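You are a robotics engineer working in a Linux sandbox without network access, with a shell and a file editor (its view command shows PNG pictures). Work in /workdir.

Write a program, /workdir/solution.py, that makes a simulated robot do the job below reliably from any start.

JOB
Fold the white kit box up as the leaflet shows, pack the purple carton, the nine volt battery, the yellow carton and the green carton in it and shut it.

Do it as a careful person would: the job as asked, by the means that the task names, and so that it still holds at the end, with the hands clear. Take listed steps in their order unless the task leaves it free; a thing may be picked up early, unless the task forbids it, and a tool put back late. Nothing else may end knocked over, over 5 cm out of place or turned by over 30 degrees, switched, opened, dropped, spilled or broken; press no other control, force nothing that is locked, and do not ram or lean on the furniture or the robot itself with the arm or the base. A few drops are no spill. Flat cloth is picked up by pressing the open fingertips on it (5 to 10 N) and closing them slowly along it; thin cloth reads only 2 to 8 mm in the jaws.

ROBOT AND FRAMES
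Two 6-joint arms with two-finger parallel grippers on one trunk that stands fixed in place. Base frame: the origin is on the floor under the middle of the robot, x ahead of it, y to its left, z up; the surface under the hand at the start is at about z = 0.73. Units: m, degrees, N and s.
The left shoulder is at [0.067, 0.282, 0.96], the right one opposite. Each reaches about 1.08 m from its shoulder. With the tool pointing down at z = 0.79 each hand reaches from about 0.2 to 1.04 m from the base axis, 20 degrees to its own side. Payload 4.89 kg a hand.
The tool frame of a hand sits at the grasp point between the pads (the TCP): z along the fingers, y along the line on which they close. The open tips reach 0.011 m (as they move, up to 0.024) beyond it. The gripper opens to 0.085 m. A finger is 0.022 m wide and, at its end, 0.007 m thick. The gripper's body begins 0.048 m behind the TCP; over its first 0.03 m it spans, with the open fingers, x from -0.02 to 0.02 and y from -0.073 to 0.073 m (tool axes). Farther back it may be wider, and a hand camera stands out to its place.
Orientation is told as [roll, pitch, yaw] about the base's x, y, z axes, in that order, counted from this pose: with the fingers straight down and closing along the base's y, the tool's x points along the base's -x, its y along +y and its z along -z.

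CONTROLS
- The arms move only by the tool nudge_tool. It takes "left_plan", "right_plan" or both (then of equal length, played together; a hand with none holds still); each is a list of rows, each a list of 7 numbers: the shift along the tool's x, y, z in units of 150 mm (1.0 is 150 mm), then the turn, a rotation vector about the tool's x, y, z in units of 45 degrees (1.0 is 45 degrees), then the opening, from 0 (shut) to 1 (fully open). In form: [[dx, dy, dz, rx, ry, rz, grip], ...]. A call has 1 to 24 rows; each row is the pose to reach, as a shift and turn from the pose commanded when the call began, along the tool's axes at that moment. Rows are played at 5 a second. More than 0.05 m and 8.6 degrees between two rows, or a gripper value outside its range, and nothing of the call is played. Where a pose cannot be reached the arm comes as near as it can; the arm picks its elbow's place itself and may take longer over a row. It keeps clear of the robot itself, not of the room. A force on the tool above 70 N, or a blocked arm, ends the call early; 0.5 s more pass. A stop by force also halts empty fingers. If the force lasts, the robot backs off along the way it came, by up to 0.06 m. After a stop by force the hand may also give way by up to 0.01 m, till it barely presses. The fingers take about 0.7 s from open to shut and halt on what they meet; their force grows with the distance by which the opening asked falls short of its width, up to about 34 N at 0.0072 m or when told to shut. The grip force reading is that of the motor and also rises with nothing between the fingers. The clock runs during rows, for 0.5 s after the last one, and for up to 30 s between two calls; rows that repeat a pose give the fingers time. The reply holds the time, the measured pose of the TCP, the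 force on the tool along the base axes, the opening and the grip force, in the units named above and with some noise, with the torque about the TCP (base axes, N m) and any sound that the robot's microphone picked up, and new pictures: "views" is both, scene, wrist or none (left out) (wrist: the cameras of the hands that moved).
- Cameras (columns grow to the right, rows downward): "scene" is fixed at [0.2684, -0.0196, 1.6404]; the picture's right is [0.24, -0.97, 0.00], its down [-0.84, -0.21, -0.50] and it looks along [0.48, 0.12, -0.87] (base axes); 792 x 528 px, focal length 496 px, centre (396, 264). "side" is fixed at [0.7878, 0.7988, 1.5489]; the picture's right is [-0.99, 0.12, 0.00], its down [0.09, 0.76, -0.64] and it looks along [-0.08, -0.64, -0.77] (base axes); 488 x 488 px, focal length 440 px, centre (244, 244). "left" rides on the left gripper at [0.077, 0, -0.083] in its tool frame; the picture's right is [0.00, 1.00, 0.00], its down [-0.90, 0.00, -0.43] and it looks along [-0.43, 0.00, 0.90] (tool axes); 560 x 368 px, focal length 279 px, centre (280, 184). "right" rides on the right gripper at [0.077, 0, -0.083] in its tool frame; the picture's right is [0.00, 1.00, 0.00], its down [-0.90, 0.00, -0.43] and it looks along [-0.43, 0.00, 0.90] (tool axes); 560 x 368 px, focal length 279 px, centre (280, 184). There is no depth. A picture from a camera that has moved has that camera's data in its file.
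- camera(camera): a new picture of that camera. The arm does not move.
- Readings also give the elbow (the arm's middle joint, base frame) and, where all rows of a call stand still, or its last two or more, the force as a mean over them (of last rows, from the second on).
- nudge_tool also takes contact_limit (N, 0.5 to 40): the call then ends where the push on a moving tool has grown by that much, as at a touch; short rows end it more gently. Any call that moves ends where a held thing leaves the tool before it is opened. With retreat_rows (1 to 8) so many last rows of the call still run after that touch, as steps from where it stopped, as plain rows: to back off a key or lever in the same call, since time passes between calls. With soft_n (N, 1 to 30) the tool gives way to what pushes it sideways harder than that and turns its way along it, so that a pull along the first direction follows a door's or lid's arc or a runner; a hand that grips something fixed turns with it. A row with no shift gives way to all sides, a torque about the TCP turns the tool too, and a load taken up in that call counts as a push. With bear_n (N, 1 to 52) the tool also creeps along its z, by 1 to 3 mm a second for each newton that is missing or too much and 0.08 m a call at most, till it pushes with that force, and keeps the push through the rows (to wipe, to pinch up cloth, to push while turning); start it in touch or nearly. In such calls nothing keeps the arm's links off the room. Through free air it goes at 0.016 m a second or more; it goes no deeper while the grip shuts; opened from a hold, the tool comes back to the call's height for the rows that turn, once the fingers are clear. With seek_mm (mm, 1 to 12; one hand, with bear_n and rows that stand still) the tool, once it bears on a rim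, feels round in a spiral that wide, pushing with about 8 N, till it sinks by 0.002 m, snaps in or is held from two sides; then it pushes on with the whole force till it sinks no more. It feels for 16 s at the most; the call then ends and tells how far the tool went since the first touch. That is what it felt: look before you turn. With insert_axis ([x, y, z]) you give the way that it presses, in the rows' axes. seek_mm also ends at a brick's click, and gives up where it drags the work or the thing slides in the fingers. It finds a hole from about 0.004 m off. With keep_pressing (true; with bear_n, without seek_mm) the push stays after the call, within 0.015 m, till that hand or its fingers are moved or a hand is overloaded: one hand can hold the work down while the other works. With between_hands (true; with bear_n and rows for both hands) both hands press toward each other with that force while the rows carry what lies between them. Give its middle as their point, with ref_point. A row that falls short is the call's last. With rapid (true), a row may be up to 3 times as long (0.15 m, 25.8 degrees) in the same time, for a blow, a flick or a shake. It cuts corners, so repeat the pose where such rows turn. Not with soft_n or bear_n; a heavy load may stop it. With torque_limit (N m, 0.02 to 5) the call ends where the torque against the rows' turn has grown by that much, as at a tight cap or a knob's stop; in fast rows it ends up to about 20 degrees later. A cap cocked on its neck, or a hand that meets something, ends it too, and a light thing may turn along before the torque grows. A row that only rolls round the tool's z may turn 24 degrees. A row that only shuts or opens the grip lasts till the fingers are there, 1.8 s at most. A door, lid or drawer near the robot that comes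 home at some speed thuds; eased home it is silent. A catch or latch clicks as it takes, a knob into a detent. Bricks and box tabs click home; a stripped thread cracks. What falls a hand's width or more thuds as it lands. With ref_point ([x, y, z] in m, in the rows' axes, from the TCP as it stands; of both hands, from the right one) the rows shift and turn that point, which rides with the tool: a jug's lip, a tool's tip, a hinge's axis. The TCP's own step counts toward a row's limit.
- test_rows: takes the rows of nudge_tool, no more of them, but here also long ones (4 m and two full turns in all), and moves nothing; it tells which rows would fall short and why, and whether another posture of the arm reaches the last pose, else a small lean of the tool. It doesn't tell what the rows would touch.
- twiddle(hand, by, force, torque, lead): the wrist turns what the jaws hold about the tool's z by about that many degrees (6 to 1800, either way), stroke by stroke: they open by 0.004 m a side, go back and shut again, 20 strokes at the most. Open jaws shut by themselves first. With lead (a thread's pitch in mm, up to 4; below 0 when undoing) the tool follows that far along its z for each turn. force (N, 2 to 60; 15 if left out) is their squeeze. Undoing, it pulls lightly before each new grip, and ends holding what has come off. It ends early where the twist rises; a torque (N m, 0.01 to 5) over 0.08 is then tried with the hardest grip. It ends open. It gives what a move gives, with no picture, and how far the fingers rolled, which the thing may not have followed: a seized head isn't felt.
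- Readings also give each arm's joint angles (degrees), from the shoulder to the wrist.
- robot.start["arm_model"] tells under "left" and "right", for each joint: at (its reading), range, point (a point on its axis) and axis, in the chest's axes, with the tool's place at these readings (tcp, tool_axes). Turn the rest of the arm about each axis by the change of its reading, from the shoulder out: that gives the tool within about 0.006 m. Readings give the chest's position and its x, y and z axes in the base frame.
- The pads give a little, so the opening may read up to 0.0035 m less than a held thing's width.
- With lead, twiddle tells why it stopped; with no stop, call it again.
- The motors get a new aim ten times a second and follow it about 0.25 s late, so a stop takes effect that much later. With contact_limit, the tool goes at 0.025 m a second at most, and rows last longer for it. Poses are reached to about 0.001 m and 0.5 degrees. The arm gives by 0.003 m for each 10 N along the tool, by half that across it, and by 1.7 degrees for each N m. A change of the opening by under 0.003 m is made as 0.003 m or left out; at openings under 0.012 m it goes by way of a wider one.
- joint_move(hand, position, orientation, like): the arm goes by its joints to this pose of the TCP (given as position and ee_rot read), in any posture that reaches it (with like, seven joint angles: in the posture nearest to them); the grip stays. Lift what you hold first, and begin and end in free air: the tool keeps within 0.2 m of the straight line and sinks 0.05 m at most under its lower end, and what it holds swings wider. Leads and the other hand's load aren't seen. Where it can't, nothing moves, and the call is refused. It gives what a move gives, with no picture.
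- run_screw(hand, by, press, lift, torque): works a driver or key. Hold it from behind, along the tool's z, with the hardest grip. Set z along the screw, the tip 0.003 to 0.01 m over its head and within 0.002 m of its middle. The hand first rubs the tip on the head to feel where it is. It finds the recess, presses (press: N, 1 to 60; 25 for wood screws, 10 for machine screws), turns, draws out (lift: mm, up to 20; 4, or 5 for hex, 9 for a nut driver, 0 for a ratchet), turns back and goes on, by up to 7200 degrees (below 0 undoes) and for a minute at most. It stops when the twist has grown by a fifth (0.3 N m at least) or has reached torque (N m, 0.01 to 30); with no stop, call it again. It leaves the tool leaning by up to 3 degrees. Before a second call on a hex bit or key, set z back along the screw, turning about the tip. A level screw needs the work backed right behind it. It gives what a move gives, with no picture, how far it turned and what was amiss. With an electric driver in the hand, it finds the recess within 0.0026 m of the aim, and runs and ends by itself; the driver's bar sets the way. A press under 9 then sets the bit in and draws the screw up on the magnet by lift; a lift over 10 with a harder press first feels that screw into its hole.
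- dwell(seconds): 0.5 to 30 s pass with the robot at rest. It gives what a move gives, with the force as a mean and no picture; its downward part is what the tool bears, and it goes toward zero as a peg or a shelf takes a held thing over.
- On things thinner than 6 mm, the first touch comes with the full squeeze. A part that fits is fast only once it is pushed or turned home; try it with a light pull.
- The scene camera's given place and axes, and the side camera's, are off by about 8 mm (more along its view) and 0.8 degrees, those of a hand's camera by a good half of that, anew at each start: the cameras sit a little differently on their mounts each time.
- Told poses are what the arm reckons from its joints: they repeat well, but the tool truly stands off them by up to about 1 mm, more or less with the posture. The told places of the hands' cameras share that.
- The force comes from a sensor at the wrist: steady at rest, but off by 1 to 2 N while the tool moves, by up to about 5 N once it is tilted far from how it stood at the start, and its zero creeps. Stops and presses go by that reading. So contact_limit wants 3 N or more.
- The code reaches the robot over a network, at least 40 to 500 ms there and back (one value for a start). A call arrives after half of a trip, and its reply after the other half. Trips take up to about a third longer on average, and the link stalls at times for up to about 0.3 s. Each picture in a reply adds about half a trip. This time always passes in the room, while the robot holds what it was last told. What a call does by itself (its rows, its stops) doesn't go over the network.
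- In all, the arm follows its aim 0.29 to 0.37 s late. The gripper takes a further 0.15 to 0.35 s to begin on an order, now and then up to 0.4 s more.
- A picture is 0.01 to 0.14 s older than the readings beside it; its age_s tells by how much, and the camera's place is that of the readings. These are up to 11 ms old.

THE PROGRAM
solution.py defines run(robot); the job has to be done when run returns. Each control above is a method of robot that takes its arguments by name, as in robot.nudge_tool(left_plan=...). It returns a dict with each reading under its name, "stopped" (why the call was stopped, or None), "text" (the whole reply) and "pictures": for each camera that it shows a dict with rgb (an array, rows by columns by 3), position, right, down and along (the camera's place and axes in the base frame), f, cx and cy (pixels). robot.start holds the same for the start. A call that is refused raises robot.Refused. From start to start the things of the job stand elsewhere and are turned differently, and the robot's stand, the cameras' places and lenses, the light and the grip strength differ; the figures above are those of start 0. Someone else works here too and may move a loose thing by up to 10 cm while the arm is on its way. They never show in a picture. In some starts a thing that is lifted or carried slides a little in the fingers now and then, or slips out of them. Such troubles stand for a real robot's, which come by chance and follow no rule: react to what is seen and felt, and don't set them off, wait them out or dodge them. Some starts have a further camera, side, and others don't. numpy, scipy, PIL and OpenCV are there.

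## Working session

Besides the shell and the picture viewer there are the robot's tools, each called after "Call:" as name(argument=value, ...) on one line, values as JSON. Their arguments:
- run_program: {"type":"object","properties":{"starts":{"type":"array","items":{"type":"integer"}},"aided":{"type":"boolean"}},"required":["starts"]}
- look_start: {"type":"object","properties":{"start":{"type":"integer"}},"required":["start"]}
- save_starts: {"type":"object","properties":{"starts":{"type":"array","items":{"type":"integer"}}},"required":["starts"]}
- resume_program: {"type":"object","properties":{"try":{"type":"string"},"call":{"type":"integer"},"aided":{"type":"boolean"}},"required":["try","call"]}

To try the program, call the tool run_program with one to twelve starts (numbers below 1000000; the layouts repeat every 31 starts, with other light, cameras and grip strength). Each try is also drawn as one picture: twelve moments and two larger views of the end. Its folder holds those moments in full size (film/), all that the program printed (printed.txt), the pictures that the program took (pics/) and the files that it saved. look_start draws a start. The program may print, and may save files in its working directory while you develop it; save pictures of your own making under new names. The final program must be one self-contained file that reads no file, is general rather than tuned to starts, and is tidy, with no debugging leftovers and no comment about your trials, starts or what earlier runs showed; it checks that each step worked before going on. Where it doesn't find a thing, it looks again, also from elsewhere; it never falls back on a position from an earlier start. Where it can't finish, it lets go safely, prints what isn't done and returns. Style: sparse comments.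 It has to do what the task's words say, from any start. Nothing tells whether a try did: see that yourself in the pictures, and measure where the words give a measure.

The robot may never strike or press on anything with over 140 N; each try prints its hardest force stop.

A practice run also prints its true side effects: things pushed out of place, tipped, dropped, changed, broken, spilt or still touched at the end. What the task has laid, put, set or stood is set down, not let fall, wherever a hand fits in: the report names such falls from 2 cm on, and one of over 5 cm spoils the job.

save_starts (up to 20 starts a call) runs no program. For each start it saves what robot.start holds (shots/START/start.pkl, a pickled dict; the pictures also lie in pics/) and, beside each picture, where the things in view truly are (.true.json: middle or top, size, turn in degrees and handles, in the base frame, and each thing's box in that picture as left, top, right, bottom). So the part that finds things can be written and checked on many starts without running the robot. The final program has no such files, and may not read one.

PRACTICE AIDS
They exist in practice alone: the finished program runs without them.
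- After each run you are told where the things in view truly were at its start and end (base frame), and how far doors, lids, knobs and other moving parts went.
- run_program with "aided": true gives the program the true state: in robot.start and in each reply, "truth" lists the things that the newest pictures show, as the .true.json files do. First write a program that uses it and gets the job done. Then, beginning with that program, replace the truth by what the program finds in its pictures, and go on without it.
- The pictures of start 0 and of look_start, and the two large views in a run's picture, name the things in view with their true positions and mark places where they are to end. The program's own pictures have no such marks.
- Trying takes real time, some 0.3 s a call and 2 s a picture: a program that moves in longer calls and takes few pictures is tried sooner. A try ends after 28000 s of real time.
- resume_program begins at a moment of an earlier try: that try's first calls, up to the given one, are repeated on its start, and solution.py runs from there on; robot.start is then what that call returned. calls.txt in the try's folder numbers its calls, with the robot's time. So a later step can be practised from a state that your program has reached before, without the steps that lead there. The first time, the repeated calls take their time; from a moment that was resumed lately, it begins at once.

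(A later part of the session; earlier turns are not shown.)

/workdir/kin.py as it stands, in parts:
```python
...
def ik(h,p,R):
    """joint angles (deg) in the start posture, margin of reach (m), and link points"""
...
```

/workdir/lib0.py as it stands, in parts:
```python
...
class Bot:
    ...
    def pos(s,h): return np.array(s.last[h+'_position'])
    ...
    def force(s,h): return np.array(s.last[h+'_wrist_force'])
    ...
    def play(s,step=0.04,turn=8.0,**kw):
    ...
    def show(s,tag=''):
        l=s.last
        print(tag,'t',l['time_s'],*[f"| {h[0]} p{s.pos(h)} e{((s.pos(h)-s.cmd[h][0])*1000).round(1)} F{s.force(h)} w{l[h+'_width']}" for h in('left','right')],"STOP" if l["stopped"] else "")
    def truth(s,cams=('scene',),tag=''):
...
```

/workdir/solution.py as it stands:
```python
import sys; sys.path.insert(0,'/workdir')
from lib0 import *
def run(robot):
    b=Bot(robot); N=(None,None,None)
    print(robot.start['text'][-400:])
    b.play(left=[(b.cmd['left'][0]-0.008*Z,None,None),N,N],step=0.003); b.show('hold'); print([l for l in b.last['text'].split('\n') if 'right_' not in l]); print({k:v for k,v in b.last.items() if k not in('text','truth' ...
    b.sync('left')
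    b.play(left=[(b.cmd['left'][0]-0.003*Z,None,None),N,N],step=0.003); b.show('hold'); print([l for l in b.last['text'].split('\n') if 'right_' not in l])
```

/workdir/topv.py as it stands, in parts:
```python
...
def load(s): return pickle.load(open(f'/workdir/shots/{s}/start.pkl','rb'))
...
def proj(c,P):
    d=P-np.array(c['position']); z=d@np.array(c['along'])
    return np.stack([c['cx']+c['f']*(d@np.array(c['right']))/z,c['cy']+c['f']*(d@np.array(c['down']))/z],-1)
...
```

Call:
resume_program(try="009_start14", call=7, aided=true)

```text
start 14: the program ran to its end; ended at 15 s after 2 calls; force stops 0; side effects: kit box is still touched; picture: runs/010_start14/film.png
truly, at the start (base frame, m): white kit box middle [0.783, -0.067, 0.731], turned 0.0 degrees; purple carton middle [0.755, 0.301, 0.738], turned 124.0 degrees; white kit box inside top [0.783, -0.065, 0.733], turned 0.0 degrees; nine volt battery middle [0.935, 0.329, 0.739], turned -139.0 degrees; yellow carton middle [0.729, -0.305, 0.74], turned 39.0 degrees; green carton middle [0.946, -0.368, 0.739], turned 58.0 degrees; white kit box left lid wing middle [0.683, 0.143, 0.731], turned to 0.0 degrees (shut 90.0, open 0.0); white kit box lid flap middle [0.784, 0.235, 0.731], turned to 0.0 degrees (shut 90.0, open 0.0); white kit box lid middle [0.783, 0.139, 0.731], turned to 0.0 degrees (shut 90.0, open 0.0); white kit box left back ear middle [0.673, 0.039, 0.731], turned to 0.0 degrees (shut 90.0, open 0.0); white kit box inner wall middle [0.783, -0.227, 0.731], turned to 0.0 degrees (shut 90.0, open 0.0); white kit box wall top middle [0.783, -0.2, 0.731], turned to -0.0 degrees (shut 90.0, open 0.0); white kit box back wall middle [0.783, 0.039, 0.731],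 turned to -0.0 degrees (shut 90.0, open 0.0); white kit box left front ear middle [0.672, -0.174, 0.731], turned to -0.0 degrees (shut 90.0, open 0.0); white kit box front wall middle [0.783, -0.173, 0.731], turned to -0.0 degrees (shut 90.0, open 0.0); white kit box right lid wing middle [0.884, 0.142, 0.731], turned to 0.0 degrees (shut 90.0, open 0.0)
truly, at the end (base frame, m): white kit box middle [0.743, -0.068, 0.731], turned 0.0 degrees; purple carton middle [0.755, 0.301, 0.738], turned 124.0 degrees; white kit box inside top [0.743, -0.066, 0.733], turned 0.0 degrees; nine volt battery middle [0.935, 0.329, 0.739], turned -139.0 degrees; yellow carton middle [0.729, -0.305, 0.74], turned 39.0 degrees; green carton middle [0.946, -0.368, 0.739], turned 58.0 degrees; white kit box left side middle [0.632, -0.068, 0.732], turned to 0.0 degrees (shut 90.0, open 0.0); white kit box left back ear middle [0.633, 0.037, 0.732], turned to 0.0 degrees (shut 90.0, open 0.0); white kit box left front ear middle [0.632, -0.175, 0.732], turned to 0.0 degrees (shut 90.0, open 0.0); white kit box back wall middle [0.743, 0.038, 0.731], turned to 0.0 degrees (shut 90.0, open 0.0); white kit box front wall middle [0.743, -0.174, 0.732], turned to 0.0 degrees (shut 90.0, open 0.0); white kit box wall top middle [0.743, -0.201, 0.732], turned to -0.0 degrees (shut 90.0, open 0.0); white kit box inner wall middle [0.743, -0.228, 0.732], turned to -0.0 degrees (shut 90.0, open 0.0); white kit box right side middle [0.854, -0.068, 0.732], turned to 0.0 degrees (shut 90.0, open 0.0); white kit box right back ear middle [0.854, 0.037, 0.732], turned to 0.0 degrees (shut 90.0, open 0.0); white kit box right front ear middle [0.854, -0.175, 0.732], turned to 0.0 degrees (shut 90.0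, open 0.0)
truly, parts that move: white kit box left lid wing turns from 90 (shut) to 0 (open) degrees: 0 at the start, 0 to 0 on the way, 0 at the end; white kit box lid flap turns from 90 (shut) to 0 (open) degrees: 0 at the start, 0 to 0 on the way, 0 at the end; white kit box lid turns from 90 (shut) to 0 (open) degrees: 0 at the start, 0 to 0 on the way, 0 at the end; white kit box left back ear turns from 90 (shut) to 0 (open) degrees: 0 at the start, 0 to 0 on the way, 0 at the end; white kit box inner wall turns from 90 (shut) to 0 (open) degrees: 0 at the start, 0 to 0 on the way, -0 at the end; white kit box wall top turns from 90 (shut) to 0 (open) degrees: -0 at the start, -0 to -0 on the way, -0 at the end; white kit box back wall turns from 90 (shut) to 0 (open) degrees: -0 at the start, -0 to -0 on the way, 0 at the end; white kit box left front ear turns from 90 (shut) to 0 (open) degrees: -0 at the start, -0 to -0 on the way, 0 at the end
35.8, 0.0, 73.9, 109.8, 89.8, -2.6]
right_elbow: [0.3089, -0.424, 1.3051]
left joints allow a turn about the tool's z of: [200.0, -140.0]
chest position: [0.0001, 0.0, 0.9601]
chest axes: [[1.0, 0.0, 0.0], [0.0, 1.0, 0.0], [0.0, 0.0, 1.0]]
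stopped in row 4 (left hand): the force on the tool changed by as much as was asked; the commanded pose now lies on the row's line, as far along as the tool got
hold t 13.4 | l p[ 0.6789 -0.0682  0.7468] e[ 0.  -0.1  7.5] F[-2.5  3.3 15.5] w0.0857 | r p[ 0.7829 -0.3176  0.9301] e[-0.3  0.   0.3] F[ 0.3 -0.5 -0.3] w0.0 
['time_s: 13.4', 'left_position: [0.6789, -0.0682, 0.7468]', 'left_ee_rot: [0.0, -20.2, 0.0]', 'left_wrist_force: [-2.5, 3.3, 15.5]', 'left_mean force: [-2.59, 3.35, 15.14]', 'left_torque: [0.05, 0.26, 0.02]', 'left_width: 0.0857', 'left_grasp_force: 0.3', 'left_joint angles: [31.7, 52.5, 0.0, 81.9, 151.8, 100.5, 30.1]', 'left_elbow: [0.3431, 0.237, 1.2192]', "left joints allow a turn about the tool's z of: [200.0, -140.0]", 'chest position: [-0.0002, 0.0001, 0.9601]', 'chest axes: [[1.0, 0.0, 0.0004], [0.0, 1.0, -0.0001], [-0.0004, 0.0001, 1.0]]']
dict_keys(['stopped', 'time_s', 'left_position', 'left_ee_rot', 'left_wrist_force', 'left_mean force', 'left_torque', 'left_width', 'left_grasp_force', 'left_joint angles', 'left_elbow', 'right_position', 'right_ee_rot', 'right_wrist_force', 'right_mean force', 'right_torque', 'right_width', 'right_grasp_force', 'right_joint angles', 'right_elbow', "left joints allow a turn about the tool's z of", 'chest position', 'chest axes', 'pictures'])
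hold t 14.9 | l p[ 0.6791 -0.0683  0.7466] e[ 0.2 -0.1  2.8] F[-4.1  4.4 21.4] w0.0857 | r p[ 0.7827 -0.3175  0.9303] e[-0.5  0.1  0.5] F[ 0.3 -0.1  0. ] w0.0 
['time_s: 14.9', 'left_position: [0.6791, -0.0683, 0.7466]', 'left_ee_rot: [0.0, -20.3, 0.0]', 'left_wrist_force: [-4.1, 4.4, 21.4]', 'left_mean force: [-3.89, 4.57, 20.79]', 'left_torque: [0.1, 0.3, 0.01]', 'left_width: 0.0857', 'left_grasp_force: 0.0', 'left_joint angles: [31.7, 52.6, 0.0, 81.9, 151.9, 100.5, 30.1]', 'left_elbow: [0.343, 0.237, 1.218]', "left joints allow a turn about the tool's z of: [200.0, -140.0]", 'chest position: [-0.0004, 0.0001, 0.9601]', 'chest axes: [[1.0, 0.0, 0.0006], [0.0, 1.0, -0.0001], [-0.0006, 0.0001, 1.0]]']
```

```bash
cd /workdir; cat runs/009*/printed.txt | head -7 | cut -c1-100
```

```text
 BOX [0.743, -0.068, 0.732] 0.0 0 {}
touch t 11.7 | l p[ 0.6789 -0.0681  0.7472] e[0. 0. 0.] F[0.7 0.3 1.5] w0.0853 | r p[ 0.7831 -0.3174
hold t 13.4 | l p[ 0.6789 -0.0682  0.7467] e[ 0.  -0.1  7.5] F[-2.5  3.3 15.5] w0.0857 | r p[ 0.7828
 BOX [0.743, -0.068, 0.731] 0.0 0 {}
over t 16.3 | l p[ 0.679  -0.0684  0.7467] e[ 0.1 -0.3  7.5] F[-2.4  2.6 15.4] w0.0857 | r p[ 0.8931
table t 18.1 | l p[ 0.679  -0.0683  0.7471] e[ 0.1 -0.2  7.9] F[0.5 1.2 1.8] w0.0853 | r p[ 0.8933 -
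t -0.0014999999999999788
```

```bash
cd /workdir
python3 - <<'E'
s=open('/workdir/runs/009_start14/solution.py').read()
s=s.replace("b.play(left=[(b.cmd['left'][0]-0.008*Z,None,None),N,N],step=0.003); b.show('hold')","b.play(left=[N,N,N],bear_n=30,keep_pressing=True,insert_axis=list(Rh.T@-Z)); b.show('hold')")
open('/workdir/solution.py','w').write(s)
E
```

```text
(no output)
```

Call:
run_program(starts=[14], aided=true)

```text
start 14: the program ran to its end; ended at 36 s after 24 calls; force stops 0; side effects: kit box is still touched; picture: runs/011_start14/film.png
truly, at the start (base frame, m): white kit box middle [0.783, -0.067, 0.731], turned 0.0 degrees; purple carton middle [0.755, 0.301, 0.738], turned 124.0 degrees; white kit box inside top [0.783, -0.065, 0.733], turned 0.0 degrees; nine volt battery middle [0.935, 0.329, 0.739], turned -139.0 degrees; yellow carton middle [0.729, -0.305, 0.74], turned 39.0 degrees; green carton middle [0.946, -0.368, 0.739], turned 58.0 degrees; white kit box left lid wing middle [0.683, 0.143, 0.731], turned to 0.0 degrees (shut 90.0, open 0.0); white kit box lid flap middle [0.784, 0.235, 0.731], turned to 0.0 degrees (shut 90.0, open 0.0); white kit box lid middle [0.783, 0.139, 0.731], turned to 0.0 degrees (shut 90.0, open 0.0); white kit box left back ear middle [0.673, 0.039, 0.731], turned to 0.0 degrees (shut 90.0, open 0.0); white kit box inner wall middle [0.783, -0.227, 0.731], turned to 0.0 degrees (shut 90.0, open 0.0); white kit box wall top middle [0.783, -0.2, 0.731], turned to -0.0 degrees (shut 90.0, open 0.0); white kit box back wall middle [0.783, 0.039, 0.731], turned to -0.0 degrees (shut 90.0, open 0.0); white kit box left front ear middle [0.672, -0.174, 0.731], turned to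 -0.0 degrees (shut 90.0, open 0.0); white kit box front wall middle [0.783, -0.173, 0.731], turned to -0.0 degrees (shut 90.0, open 0.0); white kit box right lid wing middle [0.884, 0.142, 0.731], turned to 0.0 degrees (shut 90.0, open 0.0)
truly, at the end (base frame, m): white kit box middle [0.743, -0.068, 0.731], turned 0.0 degrees; purple carton middle [0.755, 0.301, 0.738], turned 124.0 degrees; white kit box inside top [0.743, -0.067, 0.733], turned 0.0 degrees; nine volt battery middle [0.935, 0.329, 0.739], turned -139.0 degrees; yellow carton middle [0.729, -0.305, 0.74], turned 39.0 degrees; green carton middle [0.946, -0.368, 0.739], turned 58.0 degrees; white kit box left side middle [0.633, -0.068, 0.732], turned to 0.0 degrees (shut 90.0, open 0.0); white kit box right side middle [0.854, -0.069, 0.734], turned to 4.9 degrees (shut 90.0, open 0.0); white kit box left back ear middle [0.633, 0.037, 0.732], turned to 0.0 degrees (shut 90.0, open 0.0); white kit box left front ear middle [0.632, -0.175, 0.732], turned to 0.0 degrees (shut 90.0, open 0.0); white kit box right back ear middle [0.854, 0.036, 0.734], turned to 0.0 degrees (shut 90.0, open 0.0); white kit box right front ear middle [0.853, -0.176, 0.734], turned to 0.0 degrees (shut 90.0, open 0.0); white kit box front wall middle [0.743, -0.174, 0.732], turned to 0.0 degrees (shut 90.0, open 0.0); white kit box back wall middle [0.744, 0.037, 0.731], turned to 0.0 degrees (shut 90.0, open 0.0); white kit box wall top middle [0.743, -0.202, 0.732], turned to -0.0 degrees (shut 90.0, open 0.0); white kit box inner wall middle [0.743, -0.228, 0.732], turned to -0.0 degrees (shut 90.0, open 0.0)
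truly, parts that move: white kit box left lid wing turns from 90 (shut) to 0 (open) degrees: 0 at the start, 0 to 0 on the way, 0 at the end; white kit box lid flap turns from 90 (shut) to 0 (open) degrees: 0 at the start, 0 to 0 on the way, 0 at the end; white kit box lid turns from 90 (shut) to 0 (open) degrees: 0 at the start, 0 to 0 on the way, 0 at the end; white kit box left back ear turns from 90 (shut) to 0 (open) degrees: 0 at the start, 0 to 0 on the way, 0 at the end; white kit box inner wall turns from 90 (shut) to 0 (open) degrees: 0 at the start, 0 to 0 on the way, -0 at the end; white kit box wall top turns from 90 (shut) to 0 (open) degrees: -0 at the start, -0 to -0 on the way, -0 at the end; white kit box back wall turns from 90 (shut) to 0 (open) degrees: -0 at the start, -0 to -0 on the way, 0 at the end; white kit box left front ear turns from 90 (shut) to 0 (open) degrees: -0 at the start, -0 to -0 on the way, 0 at the end
0.6 1.1] w0.0853 | r p[ 0.7831 -0.3174  0.9302] e[ 0.1 -0.4  0.2] F[ 0.3 -0.1  0.2] w0.0 STOP
hold t 13.0 | l p[ 0.6794 -0.0689  0.7467] e[ 0.2 -0.4 -0.5] F[-5.3  5.4 26.5] w0.0857 | r p[ 0.7824 -0.3172  0.9305] e[-0.6 -0.2  0.5] F[-0.1  0.   0.4] w0.0 
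 BOX [0.743, -0.068, 0.731] 0.0 0 {}
over t 16.8 | l p[ 0.6797 -0.0692  0.7466] e[ 0.5 -0.7 -0.6] F[-5.9  5.4 30.5] w0.0857 | r p[ 0.8938 -0.0674  0.7592] e[-0.2  0.6  1. ] F[ 0.3 -0.1 -0.7] w0.0 
table t 18.5 | l p[ 0.6797 -0.0693  0.7466] e[ 0.5 -0.8 -0.6] F[-4.5  2.6 30.1] w0.0857 | r p[ 0.8943 -0.0677  0.7542] e[0. 0. 0.] F[-0.2  0.3  1.5] w0.0 STOP
t -0.0013000000000000008
in t 19.9 | l p[ 0.6798 -0.0693  0.7466] e[ 0.6 -0.8 -0.6] F[-4.4  2.5 29.8] w0.0857 | r p[ 0.8896 -0.0682  0.754 ] e[-0.4 -0.2  0.1] F[ 1.3 -0.1  1.2] w0.0 
in t 21.2 | l p[ 0.6798 -0.0693  0.7466] e[ 0.6 -0.8 -0.6] F[-4.4  2.5 30.1] w0.0857 | r p[ 0.8885 -0.0681  0.7541] e[ 0.5 -0.1  0.2] F[3.5 0.5 0.1] w0.0 
in t 22.5 | l p[ 0.6798 -0.0693  0.7466] e[ 0.6 -0.8 -0.6] F[-4.5  2.4 30.4] w0.0857 | r p[ 0.8884 -0.0684  0.7546] e[ 2.4 -0.4  0.7] F[ 8.7  0.4 -0.2] w0.0 
in t 23.9 | l p[ 0.6798 -0.0694  0.7466] e[ 0.6 -0.9 -0.6] F[-5.5  2.4 30.5] w0.0857 | r p[ 0.8882 -0.0685  0.7548] e[ 3.5 -0.5  0.9] F[12.8  1.3 -0.3] w0.0 
r 0.044274999999999995
5 t 25.4 | l p[ 0.6797 -0.0694  0.7466] e[ 0.5 -0.9 -0.6] F[-4.9  2.4 30.3] w0.0857 | r p[ 0.888  -0.0682  0.7583] e[ 3.4 -0.2  0.5] F[12.8  1.5 -0.7] w0.0 
10 t 27.0 | l p[ 0.6796 -0.0694  0.7466] e[ 0.4 -0.9 -0.6] F[-5.3  2.1 30.3] w0.0857 | r p[ 0.8875 -0.0686  0.7615] e[ 3.3 -0.6 -0.1] F[12.4  1.3 -1.6] w0.0 
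 BOX [0.743, -0.068, 0.731] 0.0 0 {'right side': 8.8}
15 t 28.6 | l p[ 0.6797 -0.0691  0.7463] e[ 0.5 -0.6 -0.9] F[-5.5  2.  30.6] w0.0857 | r p[ 0.8868 -0.0687  0.7647] e[ 3.3 -0.7 -0.7] F[12.1  1.1 -2.3] w0.0 
20 t 30.2 | l p[ 0.6796 -0.0691  0.7463] e[ 0.4 -0.6 -0.9] F[-5.6  2.2 30.3] w0.0857 | r p[ 0.8855 -0.0685  0.77  ] e[ 3.1 -0.5  0.9] F[11.9 -0.1 -1. ] w0.0 
30 t 31.9 | l p[ 0.6796 -0.0691  0.7463] e[ 0.4 -0.6 -0.9] F[-5.1  1.8 29.8] w0.0857 | r p[ 0.8793 -0.0683  0.776 ] e[-0.1 -0.3 -0.2] F[ 0.2 -0.2 -0.4] w0.0 
45 t 33.9 | l p[ 0.6797 -0.0691  0.7463] e[ 0.5 -0.6 -0.9] F[-5.   1.7 30. ] w0.0857 | r p[ 0.8724 -0.0682  0.7856] e[-0.2 -0.2  0. ] F[ 0.2 -0.1 -0.1] w0.0 
60 t 35.8 | l p[ 0.6797 -0.0691  0.7463] e[ 0.5 -0.6 -0.9] F[-4.9  1.5 30. ] w0.0857 | r p[ 0.8631 -0.0681  0.7924] e[-0.6 -0.1 -0.5] F[ 0.8 -0.4 -0.4] w0.0 
 BOX [0.743, -0.068, 0.731] 0.0 0 {'right side': 4.9}
```

```bash
cd /workdir; cat runs/011*/printed.txt | head -20 | cut -c1-200
```

```text
 BOX [0.743, -0.068, 0.732] 0.0 0 {}
touch t 11.7 | l p[ 0.6792 -0.0685  0.7472] e[0. 0. 0.] F[0.4 0.6 1.1] w0.0853 | r p[ 0.7831 -0.3174  0.9302] e[ 0.1 -0.4  0.2] F[ 0.3 -0.1  0.2] w0.0 STOP
hold t 13.0 | l p[ 0.6794 -0.0689  0.7467] e[ 0.2 -0.4 -0.5] F[-5.3  5.4 26.5] w0.0857 | r p[ 0.7824 -0.3172  0.9305] e[-0.6 -0.2  0.5] F[-0.1  0.   0.4] w0.0 
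 BOX [0.743, -0.068, 0.731] 0.0 0 {}
over t 16.8 | l p[ 0.6797 -0.0692  0.7466] e[ 0.5 -0.7 -0.6] F[-5.9  5.4 30.5] w0.0857 | r p[ 0.8938 -0.0674  0.7592] e[-0.2  0.6  1. ] F[ 0.3 -0.1 -0.7] w0.0 
table t 18.5 | l p[ 0.6797 -0.0693  0.7466] e[ 0.5 -0.8 -0.6] F[-4.5  2.6 30.1] w0.0857 | r p[ 0.8943 -0.0677  0.7542] e[0. 0. 0.] F[-0.2  0.3  1.5] w0.0 STOP
t -0.0013000000000000008
in t 19.9 | l p[ 0.6798 -0.0693  0.7466] e[ 0.6 -0.8 -0.6] F[-4.4  2.5 29.8] w0.0857 | r p[ 0.8896 -0.0682  0.754 ] e[-0.4 -0.2  0.1] F[ 1.3 -0.1  1.2] w0.0 
in t 21.2 | l p[ 0.6798 -0.0693  0.7466] e[ 0.6 -0.8 -0.6] F[-4.4  2.5 30.1] w0.0857 | r p[ 0.8885 -0.0681  0.7541] e[ 0.5 -0.1  0.2] F[3.5 0.5 0.1] w0.0 
in t 22.5 | l p[ 0.6798 -0.0693  0.7466] e[ 0.6 -0.8 -0.6] F[-4.5  2.4 30.4] w0.0857 | r p[ 0.8884 -0.0684  0.7546] e[ 2.4 -0.4  0.7] F[ 8.7  0.4 -0.2] w0.0 
in t 23.9 | l p[ 0.6798 -0.0694  0.7466] e[ 0.6 -0.9 -0.6] F[-5.5  2.4 30.5] w0.0857 | r p[ 0.8882 -0.0685  0.7548] e[ 3.5 -0.5  0.9] F[12.8  1.3 -0.3] w0.0 
r 0.044274999999999995
5 t 25.4 | l p[ 0.6797 -0.0694  0.7466] e[ 0.5 -0.9 -0.6] F[-4.9  2.4 30.3] w0.0857 | r p[ 0.888  -0.0682  0.7583] e[ 3.4 -0.2  0.5] F[12.8  1.5 -0.7] w0.0 
10 t 27.0 | l p[ 0.6796 -0.0694  0.7466] e[ 0.4 -0.9 -0.6] F[-5.3  2.1 30.3] w0.0857 | r p[ 0.8875 -0.0686  0.7615] e[ 3.3 -0.6 -0.1] F[12.4  1.3 -1.6] w0.0 
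 BOX [0.743, -0.068, 0.731] 0.0 0 {'right side': 8.8}
15 t 28.6 | l p[ 0.6797 -0.0691  0.7463] e[ 0.5 -0.6 -0.9] F[-5.5  2.  30.6] w0.0857 | r p[ 0.8868 -0.0687  0.7647] e[ 3.3 -0.7 -0.7] F[12.1  1.1 -2.3] w0.0 
20 t 30.2 | l p[ 0.6796 -0.0691  0.7463] e[ 0.4 -0.6 -0.9] F[-5.6  2.2 30.3] w0.0857 | r p[ 0.8855 -0.0685  0.77  ] e[ 3.1 -0.5  0.9] F[11.9 -0.1 -1. ] w0.0 
30 t 31.9 | l p[ 0.6796 -0.0691  0.7463] e[ 0.4 -0.6 -0.9] F[-5.1  1.8 29.8] w0.0857 | r p[ 0.8793 -0.0683  0.776 ] e[-0.1 -0.3 -0.2] F[ 0.2 -0.2 -0.4] w0.0 
45 t 33.9 | l p[ 0.6797 -0.0691  0.7463] e[ 0.5 -0.6 -0.9] F[-5.   1.7 30. ] w0.0857 | r p[ 0.8724 -0.0682  0.7856] e[-0.2 -0.2  0. ] F[ 0.2 -0.1 -0.1] w0.0 
60 t 35.8 | l p[ 0.6797 -0.0691  0.7463] e[ 0.5 -0.6 -0.9] F[-4.9  1.5 30. ] w0.0857 | r p[ 0.8631 -0.0681  0.7924] e[-0.6 -0.1 -0.5] F[ 0.8 -0.4 -0.4] w0.0 
```

```bash
cd /workdir
cat > solution.py <<'E'
import sys; sys.path.insert(0,'/workdir')
from lib0 import *
def run(robot):
    b=Bot(robot); t0=time.time()
    TIP=0.0237; N=(None,None,None)
    c=np.array([0.743,-0.068,0.73])
    H=c+[0.0864,0,0.0015]; n=-X; h='right'; L=0.0486
    off=0.011*n-TIP*Z
    def show(tag): print(tag,b.last['time_s'],'e',((b.pos(h)-b.cmd[h][0])*1000).round(1),'F',b.force(h),'STOP' if b.last['stopped'] else '')
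    def at(th,r,t=0.0):
        a=np.radians(th); u=-n*np.cos(a)+Z*np.sin(a); w=n*np.sin(a)+Z*np.cos(a)
        return H+r*u+t*w-off
    t=b.cmd[h][0][2]-TIP-H[2]-0.0006; print('t',t)
    r=L-0.002
    for k in range(8):
        b.play(right=[(at(0,r,t),None,None)]*3); show('in')
        f=-b.force(h)@n
        if f>17: break
        r-=min(0.004,(19-f)/3600)
    print('r',r)
    b.play(right=[(at(th,r+0.003*max(0,th-25)/20,t),None,None) for th in range(5,50,5)]+[N]*2,step=0.004); show('45')
    T=b.truth(('left',))
    if T['white kit box right side']['now']<30: return
    b.play(right=[(at(60,0.045,-0.003),None,None),(at(75,0.041,-0.004),None,None),(at(90,0.036,-0.0015),None,None)]+[N]*2,step=0.004); show('90');b.truth(('left',))
    for top in (130,150,165,178):
        b.play(right=[(at(th,0.036,-0.0015),None,None) for th in np.linspace(90,top,10)]+[N]*2,step=0.004,contact_limit=15); show(str(top));b.truth(('left',))
        b.play(right=[(at(th,0.036,-0.0015),None,None) for th in np.linspace(top,90,8)]+[(at(90,0.036,-0.025),None,None)]+[N]*2); b.truth(('left',),'rest')
E
```

```text
(no output)
```

Call:
resume_program(try="011_start14", call=11, aided=true)

```text
start 14: the program ran to its end; ended at 26 s after 5 calls; force stops 0; side effects: kit box is still touched; picture: runs/012_start14/film.png
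truly, at the start (base frame, m): white kit box middle [0.783, -0.067, 0.731], turned 0.0 degrees; purple carton middle [0.755, 0.301, 0.738], turned 124.0 degrees; white kit box inside top [0.783, -0.065, 0.733], turned 0.0 degrees; nine volt battery middle [0.935, 0.329, 0.739], turned -139.0 degrees; yellow carton middle [0.729, -0.305, 0.74], turned 39.0 degrees; green carton middle [0.946, -0.368, 0.739], turned 58.0 degrees; white kit box left lid wing middle [0.683, 0.143, 0.731], turned to 0.0 degrees (shut 90.0, open 0.0); white kit box lid flap middle [0.784, 0.235, 0.731], turned to 0.0 degrees (shut 90.0, open 0.0); white kit box lid middle [0.783, 0.139, 0.731], turned to 0.0 degrees (shut 90.0, open 0.0); white kit box left back ear middle [0.673, 0.039, 0.731], turned to 0.0 degrees (shut 90.0, open 0.0); white kit box inner wall middle [0.783, -0.227, 0.731], turned to 0.0 degrees (shut 90.0, open 0.0); white kit box wall top middle [0.783, -0.2, 0.731], turned to -0.0 degrees (shut 90.0, open 0.0); white kit box back wall middle [0.783, 0.039, 0.731], turned to -0.0 degrees (shut 90.0, open 0.0); white kit box left front ear middle [0.672, -0.174, 0.731], turned to -0.0 degrees (shut 90.0, open 0.0); white kit box front wall middle [0.783, -0.173, 0.731], turned to -0.0 degrees (shut 90.0, open 0.0); white kit box right lid wing middle [0.884, 0.142, 0.731], turned to 0.0 degrees (shut 90.0, open 0.0)
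truly, at the end (base frame, m): white kit box middle [0.743, -0.068, 0.731], turned 0.0 degrees; purple carton middle [0.755, 0.301, 0.738], turned 124.0 degrees; white kit box inside top [0.743, -0.067, 0.733], turned 0.0 degrees; nine volt battery middle [0.935, 0.329, 0.739], turned -139.0 degrees; yellow carton middle [0.729, -0.305, 0.74], turned 39.0 degrees; green carton middle [0.946, -0.368, 0.739], turned 58.0 degrees; white kit box left side middle [0.632, -0.068, 0.732], turned to 0.0 degrees (shut 90.0, open 0.0); white kit box right side middle [0.853, -0.069, 0.737], turned to 13.3 degrees (shut 90.0, open 0.0); white kit box left back ear middle [0.633, 0.037, 0.732], turned to 0.0 degrees (shut 90.0, open 0.0); white kit box right back ear middle [0.853, 0.037, 0.737], turned to 0.0 degrees (shut 90.0, open 0.0); white kit box left front ear middle [0.632, -0.175, 0.732], turned to 0.0 degrees (shut 90.0, open 0.0); white kit box right front ear middle [0.852, -0.176, 0.737], turned to 0.0 degrees (shut 90.0, open 0.0); white kit box front wall middle [0.742, -0.174, 0.732], turned to 0.0 degrees (shut 90.0, open 0.0); white kit box back wall middle [0.743, 0.037, 0.731], turned to 0.0 degrees (shut 90.0, open 0.0); white kit box wall top middle [0.742, -0.201, 0.732], turned to -0.0 degrees (shut 90.0, open 0.0); white kit box inner wall middle [0.742, -0.228, 0.732], turned to -0.0 degrees (shut 90.0, open 0.0)
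truly, parts that move: white kit box left lid wing turns from 90 (shut) to 0 (open) degrees: 0 at the start, 0 to 0 on the way, 0 at the end; white kit box lid flap turns from 90 (shut) to 0 (open) degrees: 0 at the start, 0 to 0 on the way, 0 at the end; white kit box lid turns from 90 (shut) to 0 (open) degrees: 0 at the start, 0 to 0 on the way, 0 at the end; white kit box left back ear turns from 90 (shut) to 0 (open) degrees: 0 at the start, 0 to 0 on the way, 0 at the end; white kit box inner wall turns from 90 (shut) to 0 (open) degrees: 0 at the start, 0 to 0 on the way, -0 at the end; white kit box wall top turns from 90 (shut) to 0 (open) degrees: -0 at the start, -0 to -0 on the way, -0 at the end; white kit box back wall turns from 90 (shut) to 0 (open) degrees: -0 at the start, -0 to -0 on the way, 0 at the end; white kit box left front ear turns from 90 (shut) to 0 (open) degrees: -0 at the start, -0 to -0 on the way, 0 at the end
t -0.0018999999999999677
in 19.9 e [ 1.4 -0.3  0.6] F [ 7.8 -0.2 -0.4] 
in 21.2 e [ 4.1 -0.4  0.8] F [15.8  1.2 -0.1] 
in 22.5 e [ 5.  -0.6  1.2] F [18.1  0.4 -0.3] 
r 0.04259999999999999
45 25.7 e [-0.5 -0.2 -0.4] F [ 0.4 -0.2 -0.3] 
 BOX [0.743, -0.068, 0.731] 0.0 0 {'right side': 13.3}
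```

```bash
cd /workdir
tail -2 runs/012*/calls.txt
cat > solution.py <<'E'
import sys; sys.path.insert(0,'/workdir')
from lib0 import *
def run(robot):
    b=Bot(robot); t0=time.time()
    TIP=0.0237; N=(None,None,None)
    c=np.array([0.743,-0.068,0.73])
    H=c+[0.0864,0,0.0015]; n=-X; h='right'; L=0.0486
    off=0.011*n-TIP*Z
    def show(tag): print(tag,b.last['time_s'],'e',((b.pos(h)-b.cmd[h][0])*1000).round(1),'F',b.force(h),'STOP' if b.last['stopped'] else '')
    def at(th,r,t=0.0):
        a=np.radians(th); u=-n*np.cos(a)+Z*np.sin(a); w=n*np.sin(a)+Z*np.cos(a)
        return H+r*u+t*w-off
    def tip(o,z): return (H-n*o+Z*(z-0.0015)-off,None,None)
    b.play(right=[tip(L+0.004,0.035),tip(L+0.004,0.0008)],step=0.01)
    for rng in ([10,20],[30,40],[50,60]):
        b.play(right=[tip((L-0.0015)*np.cos(np.radians(th))+0.0015*np.sin(np.radians(th)),max(0.0008,L*np.sin(np.radians(th))-0.008)) for th in rng],step=0.004); show(rng)
    b.play(right=[(at(75,0.038,-0.004),None,None),(at(90,0.036,-0.0015),None,None)]+[N]*2,step=0.004); show('90');T=b.truth(('left',))
    if T['white kit box right side']['now']<30: return
    for top in (130,150,165,178):
        b.play(right=[(at(th,0.036,-0.0015),None,None) for th in np.linspace(90,top,10)]+[N]*2,step=0.004,contact_limit=15); show(str(top));b.truth(('left',))
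        b.play(right=[(at(th,0.036,-0.0015),None,None) for th in np.linspace(top,90,8)]+[(at(90,0.036,-0.025),None,None)]+[N]*2); b.truth(('left',),'rest')
E
```

```text
15 25.7 s nudge_tool
16 25.8 s camera
```

Call:
resume_program(try="012_start14", call=16, aided=true)

```text
start 14: the program ran to its end; ended at 69 s after 23 calls; force stops 0; side effects: kit box is still touched; picture: runs/013_start14/film.png
truly, at the start (base frame, m): white kit box middle [0.783, -0.067, 0.731], turned 0.0 degrees; purple carton middle [0.755, 0.301, 0.738], turned 124.0 degrees; white kit box inside top [0.783, -0.065, 0.733], turned 0.0 degrees; nine volt battery middle [0.935, 0.329, 0.739], turned -139.0 degrees; yellow carton middle [0.729, -0.305, 0.74], turned 39.0 degrees; green carton middle [0.946, -0.368, 0.739], turned 58.0 degrees; white kit box left lid wing middle [0.683, 0.143, 0.731], turned to 0.0 degrees (shut 90.0, open 0.0); white kit box lid flap middle [0.784, 0.235, 0.731], turned to 0.0 degrees (shut 90.0, open 0.0); white kit box lid middle [0.783, 0.139, 0.731], turned to 0.0 degrees (shut 90.0, open 0.0); white kit box left back ear middle [0.673, 0.039, 0.731], turned to 0.0 degrees (shut 90.0, open 0.0); white kit box inner wall middle [0.783, -0.227, 0.731], turned to 0.0 degrees (shut 90.0, open 0.0); white kit box wall top middle [0.783, -0.2, 0.731], turned to -0.0 degrees (shut 90.0, open 0.0); white kit box back wall middle [0.783, 0.039, 0.731], turned to -0.0 degrees (shut 90.0, open 0.0); white kit box left front ear middle [0.672, -0.174, 0.731], turned to -0.0 degrees (shut 90.0, open 0.0); white kit box front wall middle [0.783, -0.173, 0.731], turned to -0.0 degrees (shut 90.0, open 0.0); white kit box right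 lid wing middle [0.884, 0.142, 0.731], turned to 0.0 degrees (shut 90.0, open 0.0)
truly, at the end (base frame, m): white kit box middle [0.743, -0.069, 0.731], turned 0.0 degrees; purple carton middle [0.755, 0.301, 0.738], turned 124.0 degrees; white kit box inside top [0.743, -0.067, 0.733], turned 0.0 degrees; nine volt battery middle [0.935, 0.329, 0.739], turned -139.0 degrees; yellow carton middle [0.729, -0.305, 0.74], turned 39.0 degrees; green carton middle [0.946, -0.368, 0.739], turned 58.0 degrees; white kit box right side middle [0.833, -0.069, 0.756], turned to 83.4 degrees (shut 90.0, open 0.0); white kit box left side middle [0.633, -0.068, 0.732], turned to 0.0 degrees (shut 90.0, open 0.0); white kit box right back ear middle [0.838, 0.036, 0.755], turned to -10.0 degrees (shut 90.0, open 0.0); white kit box right front ear middle [0.837, -0.176, 0.755], turned to -10.0 degrees (shut 90.0, open 0.0); white kit box left back ear middle [0.633, 0.037, 0.732], turned to 0.0 degrees (shut 90.0, open 0.0); white kit box left front ear middle [0.632, -0.176, 0.732], turned to -0.0 degrees (shut 90.0, open 0.0); white kit box front wall middle [0.743, -0.174, 0.732], turned to -0.0 degrees (shut 90.0, open 0.0); white kit box back wall middle [0.744, 0.037, 0.731], turned to 0.0 degrees (shut 90.0, open 0.0); white kit box wall top middle [0.743, -0.202, 0.732], turned to -0.0 degrees (shut 90.0, open 0.0); white kit box inner wall middle [0.743, -0.229, 0.732], turned to -0.0 degrees (shut 90.0, open 0.0)
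truly, parts that move: white kit box left lid wing turns from 90 (shut) to 0 (open) degrees: 0 at the start, 0 to 0 on the way, 0 at the end; white kit box lid flap turns from 90 (shut) to 0 (open) degrees: 0 at the start, 0 to 0 on the way, 0 at the end; white kit box lid turns from 90 (shut) to 0 (open) degrees: 0 at the start, 0 to 0 on the way, 0 at the end; white kit box left back ear turns from 90 (shut) to 0 (open) degrees: 0 at the start, 0 to 0 on the way, 0 at the end; white kit box inner wall turns from 90 (shut) to 0 (open) degrees: 0 at the start, 0 to 0 on the way, -0 at the end; white kit box wall top turns from 90 (shut) to 0 (open) degrees: -0 at the start, -0 to -0 on the way, -0 at the end; white kit box back wall turns from 90 (shut) to 0 (open) degrees: -0 at the start, -0 to -0 on the way, 0 at the end; white kit box left front ear turns from 90 (shut) to 0 (open) degrees: -0 at the start, -0 to -0 on the way, -0 at the end
[10, 20] 29.5 e [ 0.   0.3 -0.2] F [ 2.5 -0.7 -1.4] 
[30, 40] 31.4 e [0.8 0.7 0.3] F [ 4.7  0.3 -2.1] 
[50, 60] 33.4 e [1.1 0.4 0.9] F [ 4.6 -1.  -0.6] 
90 35.9 e [1.1 0.2 1.8] F [ 3.7 -0.7  1.3] 
 BOX [0.743, -0.068, 0.731] 0.0 0 {'right side': 88.3}
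130 39.2 e [0.9 0.3 2.7] F [2.7 0.3 3.4] 
 BOX [0.743, -0.068, 0.731] 0.0 0 {'right side': 126.3}
rest BOX [0.743, -0.069, 0.731] 0.0 0 {'right side': 66.2}
150 49.1 e [2.6 0.1 5.1] F [6.  0.4 6.3] 
 BOX [0.743, -0.069, 0.731] 0.0 0 {'right side': 141.1, 'right back ear': -13.6, 'right front ear': -13.6}
rest BOX [0.743, -0.069, 0.731] 0.0 0 {'right side': 78.6, 'right back ear': -0.9, 'right front ear': -0.9}
165 57.5 e [0. 0. 0.] F [ 4.6 -0.3  1.1] STOP
 BOX [0.743, -0.069, 0.731] 0.0 0 {'right side': 138.8, 'right back ear': -10.9, 'right front ear': -10.9}
rest BOX [0.743, -0.069, 0.731] 0.0 0 {'right side': 81.1, 'right back ear': -5.3, 'right front ear': -5.3}
178 65.5 e [0. 0. 0.] F [4.9 0.1 2.6] STOP
 BOX [0.743, -0.069, 0.731] 0.0 0 {'right side': 141.5, 'right back ear': -16.9, 'right front ear': -17.0}
rest BOX [0.743, -0.069, 0.731] 0.0 0 {'right side': 83.4, 'right back ear': -10.0, 'right front ear': -10.0}
```

```bash
cd /workdir
tail -1 runs/013*/calls.txt
cat > solution.py <<'E'
import sys; sys.path.insert(0,'/workdir')
from lib0 import *
def run(robot):
    b=Bot(robot); t0=time.time()
    TIP=0.0237; N=(None,None,None)
    c=np.array([0.743,-0.0685,0.73])
    H=c+[0.0864,0,0.0015]; n=-X; h='right'; L=0.0486
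    off=0.011*n-TIP*Z
    def show(tag): print(tag,b.last['time_s'],'e',((b.pos(h)-b.cmd[h][0])*1000).round(1),'F',b.force(h),'STOP' if b.last['stopped'] else '')
    def at(th,r,t=0.0):
        a=np.radians(th); u=-n*np.cos(a)+Z*np.sin(a); w=n*np.sin(a)+Z*np.cos(a)
        return H+r*u+t*w-off
    for top in (165,175,185):
        b.play(right=[(at(th,0.038,-0.0015),None,None) for th in np.linspace(90,top,14)]+[N]*2,step=0.004); show(str(top));b.truth(('left',))
        b.play(right=[(at(th,0.038,-0.0015),None,None) for th in np.linspace(top,90,8)]+[(at(90,0.036,-0.025),None,None)]+[N]*2); b.truth(('left',),'rest')
    # front ear
    P=c+[0.0864,-0.0783,0]; up=Z*(0.02+TIP)
    def ear(a,r=0.04):
        a=np.radians(a); u=-Y*np.cos(a)+n*np.sin(a); w=Y*np.sin(a)+n*np.cos(a)
        return P+r*u-w*(0.0015+0.011*abs(w[0])+0.007*abs(w[1]))+up
    b.play(right=[(ear(-25)+0.02*X,None,None)])
    for top in (90,130,150,165):
        b.play(right=[(ear(a),None,None) for a in np.linspace(-10 if top==90 else 60,top,16)]+[N]*2); show('ear');b.truth(('left',))
        b.play(right=[(ear(a),None,None) for a in np.linspace(top,30 if top==90 else 50,8)]+[N]*2); b.truth(('left',),'rest')
E
```

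```text
39 68.8 s camera
```

Call:
resume_program(try="013_start14", call=39, aided=true)

```text
start 14: the program ran to its end; ended at 131 s after 31 calls; force stops 0; side effects: kit box is still touched; picture: runs/014_start14/film.png
truly, at the start (base frame, m): white kit box middle [0.783, -0.067, 0.731], turned 0.0 degrees; purple carton middle [0.755, 0.301, 0.738], turned 124.0 degrees; white kit box inside top [0.783, -0.065, 0.733], turned 0.0 degrees; nine volt battery middle [0.935, 0.329, 0.739], turned -139.0 degrees; yellow carton middle [0.729, -0.305, 0.74], turned 39.0 degrees; green carton middle [0.946, -0.368, 0.739], turned 58.0 degrees; white kit box left lid wing middle [0.683, 0.143, 0.731], turned to 0.0 degrees (shut 90.0, open 0.0); white kit box lid flap middle [0.784, 0.235, 0.731], turned to 0.0 degrees (shut 90.0, open 0.0); white kit box lid middle [0.783, 0.139, 0.731], turned to 0.0 degrees (shut 90.0, open 0.0); white kit box left back ear middle [0.673, 0.039, 0.731], turned to 0.0 degrees (shut 90.0, open 0.0); white kit box inner wall middle [0.783, -0.227, 0.731], turned to 0.0 degrees (shut 90.0, open 0.0); white kit box wall top middle [0.783, -0.2, 0.731], turned to -0.0 degrees (shut 90.0, open 0.0); white kit box back wall middle [0.783, 0.039, 0.731], turned to -0.0 degrees (shut 90.0, open 0.0); white kit box left front ear middle [0.672, -0.174, 0.731], turned to -0.0 degrees (shut 90.0, open 0.0); white kit box front wall middle [0.783, -0.173, 0.731], turned to -0.0 degrees (shut 90.0, open 0.0); white kit box right lid wing middle [0.884, 0.142, 0.731], turned to 0.0 degrees (shut 90.0, open 0.0)
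truly, at the end (base frame, m): white kit box middle [0.744, -0.069, 0.731], turned 0.0 degrees; purple carton middle [0.755, 0.301, 0.738], turned 124.0 degrees; white kit box inside top [0.744, -0.067, 0.733], turned 0.0 degrees; nine volt battery middle [0.935, 0.329, 0.739], turned -139.0 degrees; yellow carton middle [0.729, -0.305, 0.74], turned 39.0 degrees; green carton middle [0.946, -0.368, 0.739], turned 58.0 degrees; white kit box right front ear middle [0.803, -0.148, 0.758], turned to 88.1 degrees (shut 90.0, open 0.0); white kit box left side middle [0.634, -0.069, 0.732], turned to 0.0 degrees (shut 90.0, open 0.0); white kit box front wall middle [0.744, -0.175, 0.732], turned to -0.0 degrees (shut 90.0, open 0.0); white kit box wall top middle [0.744, -0.202, 0.732], turned to 0.1 degrees (shut 90.0, open 0.0); white kit box inner wall middle [0.744, -0.229, 0.732], turned to 0.0 degrees (shut 90.0, open 0.0); white kit box left back ear middle [0.634, 0.037, 0.732], turned to 0.0 degrees (shut 90.0, open 0.0); white kit box right side middle [0.833, -0.069, 0.756], turned to 85.8 degrees (shut 90.0, open 0.0); white kit box left front ear middle [0.633, -0.176, 0.732], turned to -0.0 degrees (shut 90.0, open 0.0); white kit box back wall middle [0.745, 0.037, 0.731], turned to 0.0 degrees (shut 90.0, open 0.0); white kit box right back ear middle [0.851, 0.029, 0.754], turned to -42.2 degrees (shut 90.0, open 0.0)
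truly, parts that move: white kit box left lid wing turns from 90 (shut) to 0 (open) degrees: 0 at the start, 0 to 0 on the way, 0 at the end; white kit box lid flap turns from 90 (shut) to 0 (open) degrees: 0 at the start, 0 to 0 on the way, 0 at the end; white kit box lid turns from 90 (shut) to 0 (open) degrees: 0 at the start, 0 to 0 on the way, 0 at the end; white kit box left back ear turns from 90 (shut) to 0 (open) degrees: 0 at the start, 0 to 0 on the way, 0 at the end; white kit box inner wall turns from 90 (shut) to 0 (open) degrees: 0 at the start, 0 to 0 on the way, 0 at the end; white kit box wall top turns from 90 (shut) to 0 (open) degrees: -0 at the start, -0 to 0.1 on the way, 0.1 at the end; white kit box back wall turns from 90 (shut) to 0 (open) degrees: -0 at the start, -0 to -0 on the way, 0 at the end; white kit box left front ear turns from 90 (shut) to 0 (open) degrees: -0 at the start, -0 to -0 on the way, -0 at the end
165 73.8 e [3.9 0.1 9.2] F [ 6.3 -2.6 14.9] 
 BOX [0.743, -0.069, 0.731] 0.0 0 {'right side': 150.3, 'right back ear': -40.1, 'right front ear': -40.1}
rest BOX [0.743, -0.069, 0.731] 0.0 0 {'right side': 86.7, 'right back ear': -22.8, 'right front ear': -22.8}
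175 85.3 e [2.6 0.2 9.3] F [ 4.6 -1.9 15.7] 
 BOX [0.743, -0.069, 0.731] 0.0 0 {'right side': 160.3, 'right back ear': -76.1, 'right front ear': -76.1}
rest BOX [0.743, -0.069, 0.731] 0.0 0 {'right side': 91.6, 'right back ear': -37.6, 'right front ear': -37.6}
SHORT ['right'] []
185 96.8 e [0. 0. 0.] F [ 1.4 -4.1 27.4] 
 BOX [0.744, -0.069, 0.731] 0.0 0 {'right side': 161.5, 'right back ear': -78.9, 'right front ear': -78.9}
SHORT ['right'] []
rest BOX [0.744, -0.069, 0.731] 0.0 0 {'right side': 94.8, 'right back ear': -42.2, 'right front ear': -42.2}
ear 105.7 e [ 0.6 -0.4  0.7] F [ 0.4 -1.4 -0.1] 
 BOX [0.744, -0.069, 0.731] 0.0 0 {'right front ear': 100.1, 'right side': 92.0, 'right back ear': -42.2}
rest BOX [0.744, -0.069, 0.731] 0.0 0 {'right front ear': 51.2, 'right side': 90.6, 'right back ear': -42.2}
ear 113.0 e [ 0.4 -0.4  0.2] F [-0.2 -0.7 -0.3] 
 BOX [0.744, -0.069, 0.731] 0.0 0 {'right front ear': 132.3, 'right side': 90.6, 'right back ear': -42.2}
rest BOX [0.744, -0.069, 0.731] 0.0 0 {'right front ear': 69.6, 'right side': 88.2, 'right back ear': -42.2}
ear 120.4 e [ 0.2 -0.1  0.6] F [-0.1 -0.5 -0.5] 
 BOX [0.744, -0.069, 0.731] 0.0 0 {'right front ear': 147.3, 'right side': 86.9, 'right back ear': -42.2}
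rest BOX [0.744, -0.069, 0.731] 0.0 0 {'right front ear': 79.3, 'right side': 86.5, 'right back ear': -42.2}
ear 127.8 e [ 0.2 -0.6  0. ] F [-0.8 -0.2 -0.6] 
 BOX [0.744, -0.069, 0.731] 0.0 0 {'right front ear': 161.7, 'right side': 85.8, 'right back ear': -42.2}
rest BOX [0.744, -0.069, 0.731] 0.0 0 {'right front ear': 88.1, 'right side': 85.8, 'right back ear': -42.2}
```

```bash
cd /workdir
python3 - <<'E'
import cv2,json,numpy as np
from topv import *
def cam(p):
    c=json.load(open(p+'.json')); c['rgb']=cv2.imread(p+'.png')[...,::-1].copy(); return c
out=[]
for n in ('017','020','022'):
    c=cam(f'runs/007_start14/pics/{n}_left')
    res=0.0005; xs=np.arange(-0.12,0.12,res); zs=np.arange(0.2,-0.04,-res)
    Xg,Zg=np.meshgrid(xs,zs); P=np.stack([0.6202+Xg,np.full_like(Xg,-0.0801),0.9494+Zg],-1)
    uv=proj(c,P).astype(np.float32); im=cv2.remap(c['rgb'],uv[...,0],uv[...,1],cv2.INTER_CUBIC)
    im=(255*(im/255.)**0.55).astype(np.uint8)
    for k in range(0,480,40): cv2.line(im,(k,0),(k,479),(255,255,0) if k==240 else (0,200,255),1); cv2.line(im,(0,k),(479,k),(255,255,0) if k==400 else (0,200,255),1)
    out.append(im)
c=cam('runs/007_start14/pics/004_left')
res=0.0004; ys=np.arange(-0.1,0.34,res)[:1100]; xs=np.arange(-0.15,0.15,res)
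Yg,Xg=np.meshgrid(ys,xs); P=np.stack([0.783+Xg,-0.067+Yg,np.full_like(Xg,0.733)],-1)
uv=proj(c,P).astype(np.float32); im=cv2.remap(c['rgb'],uv[...,0],uv[...,1],cv2.INTER_CUBIC)
M=np.zeros((480+len(im),1440,3),np.uint8); M[:480]=np.hstack(out); M[480:,:1100]=im
cv2.imwrite('/tmp/a.png',M[...,::-1])
E
```

```text
(no output)
```

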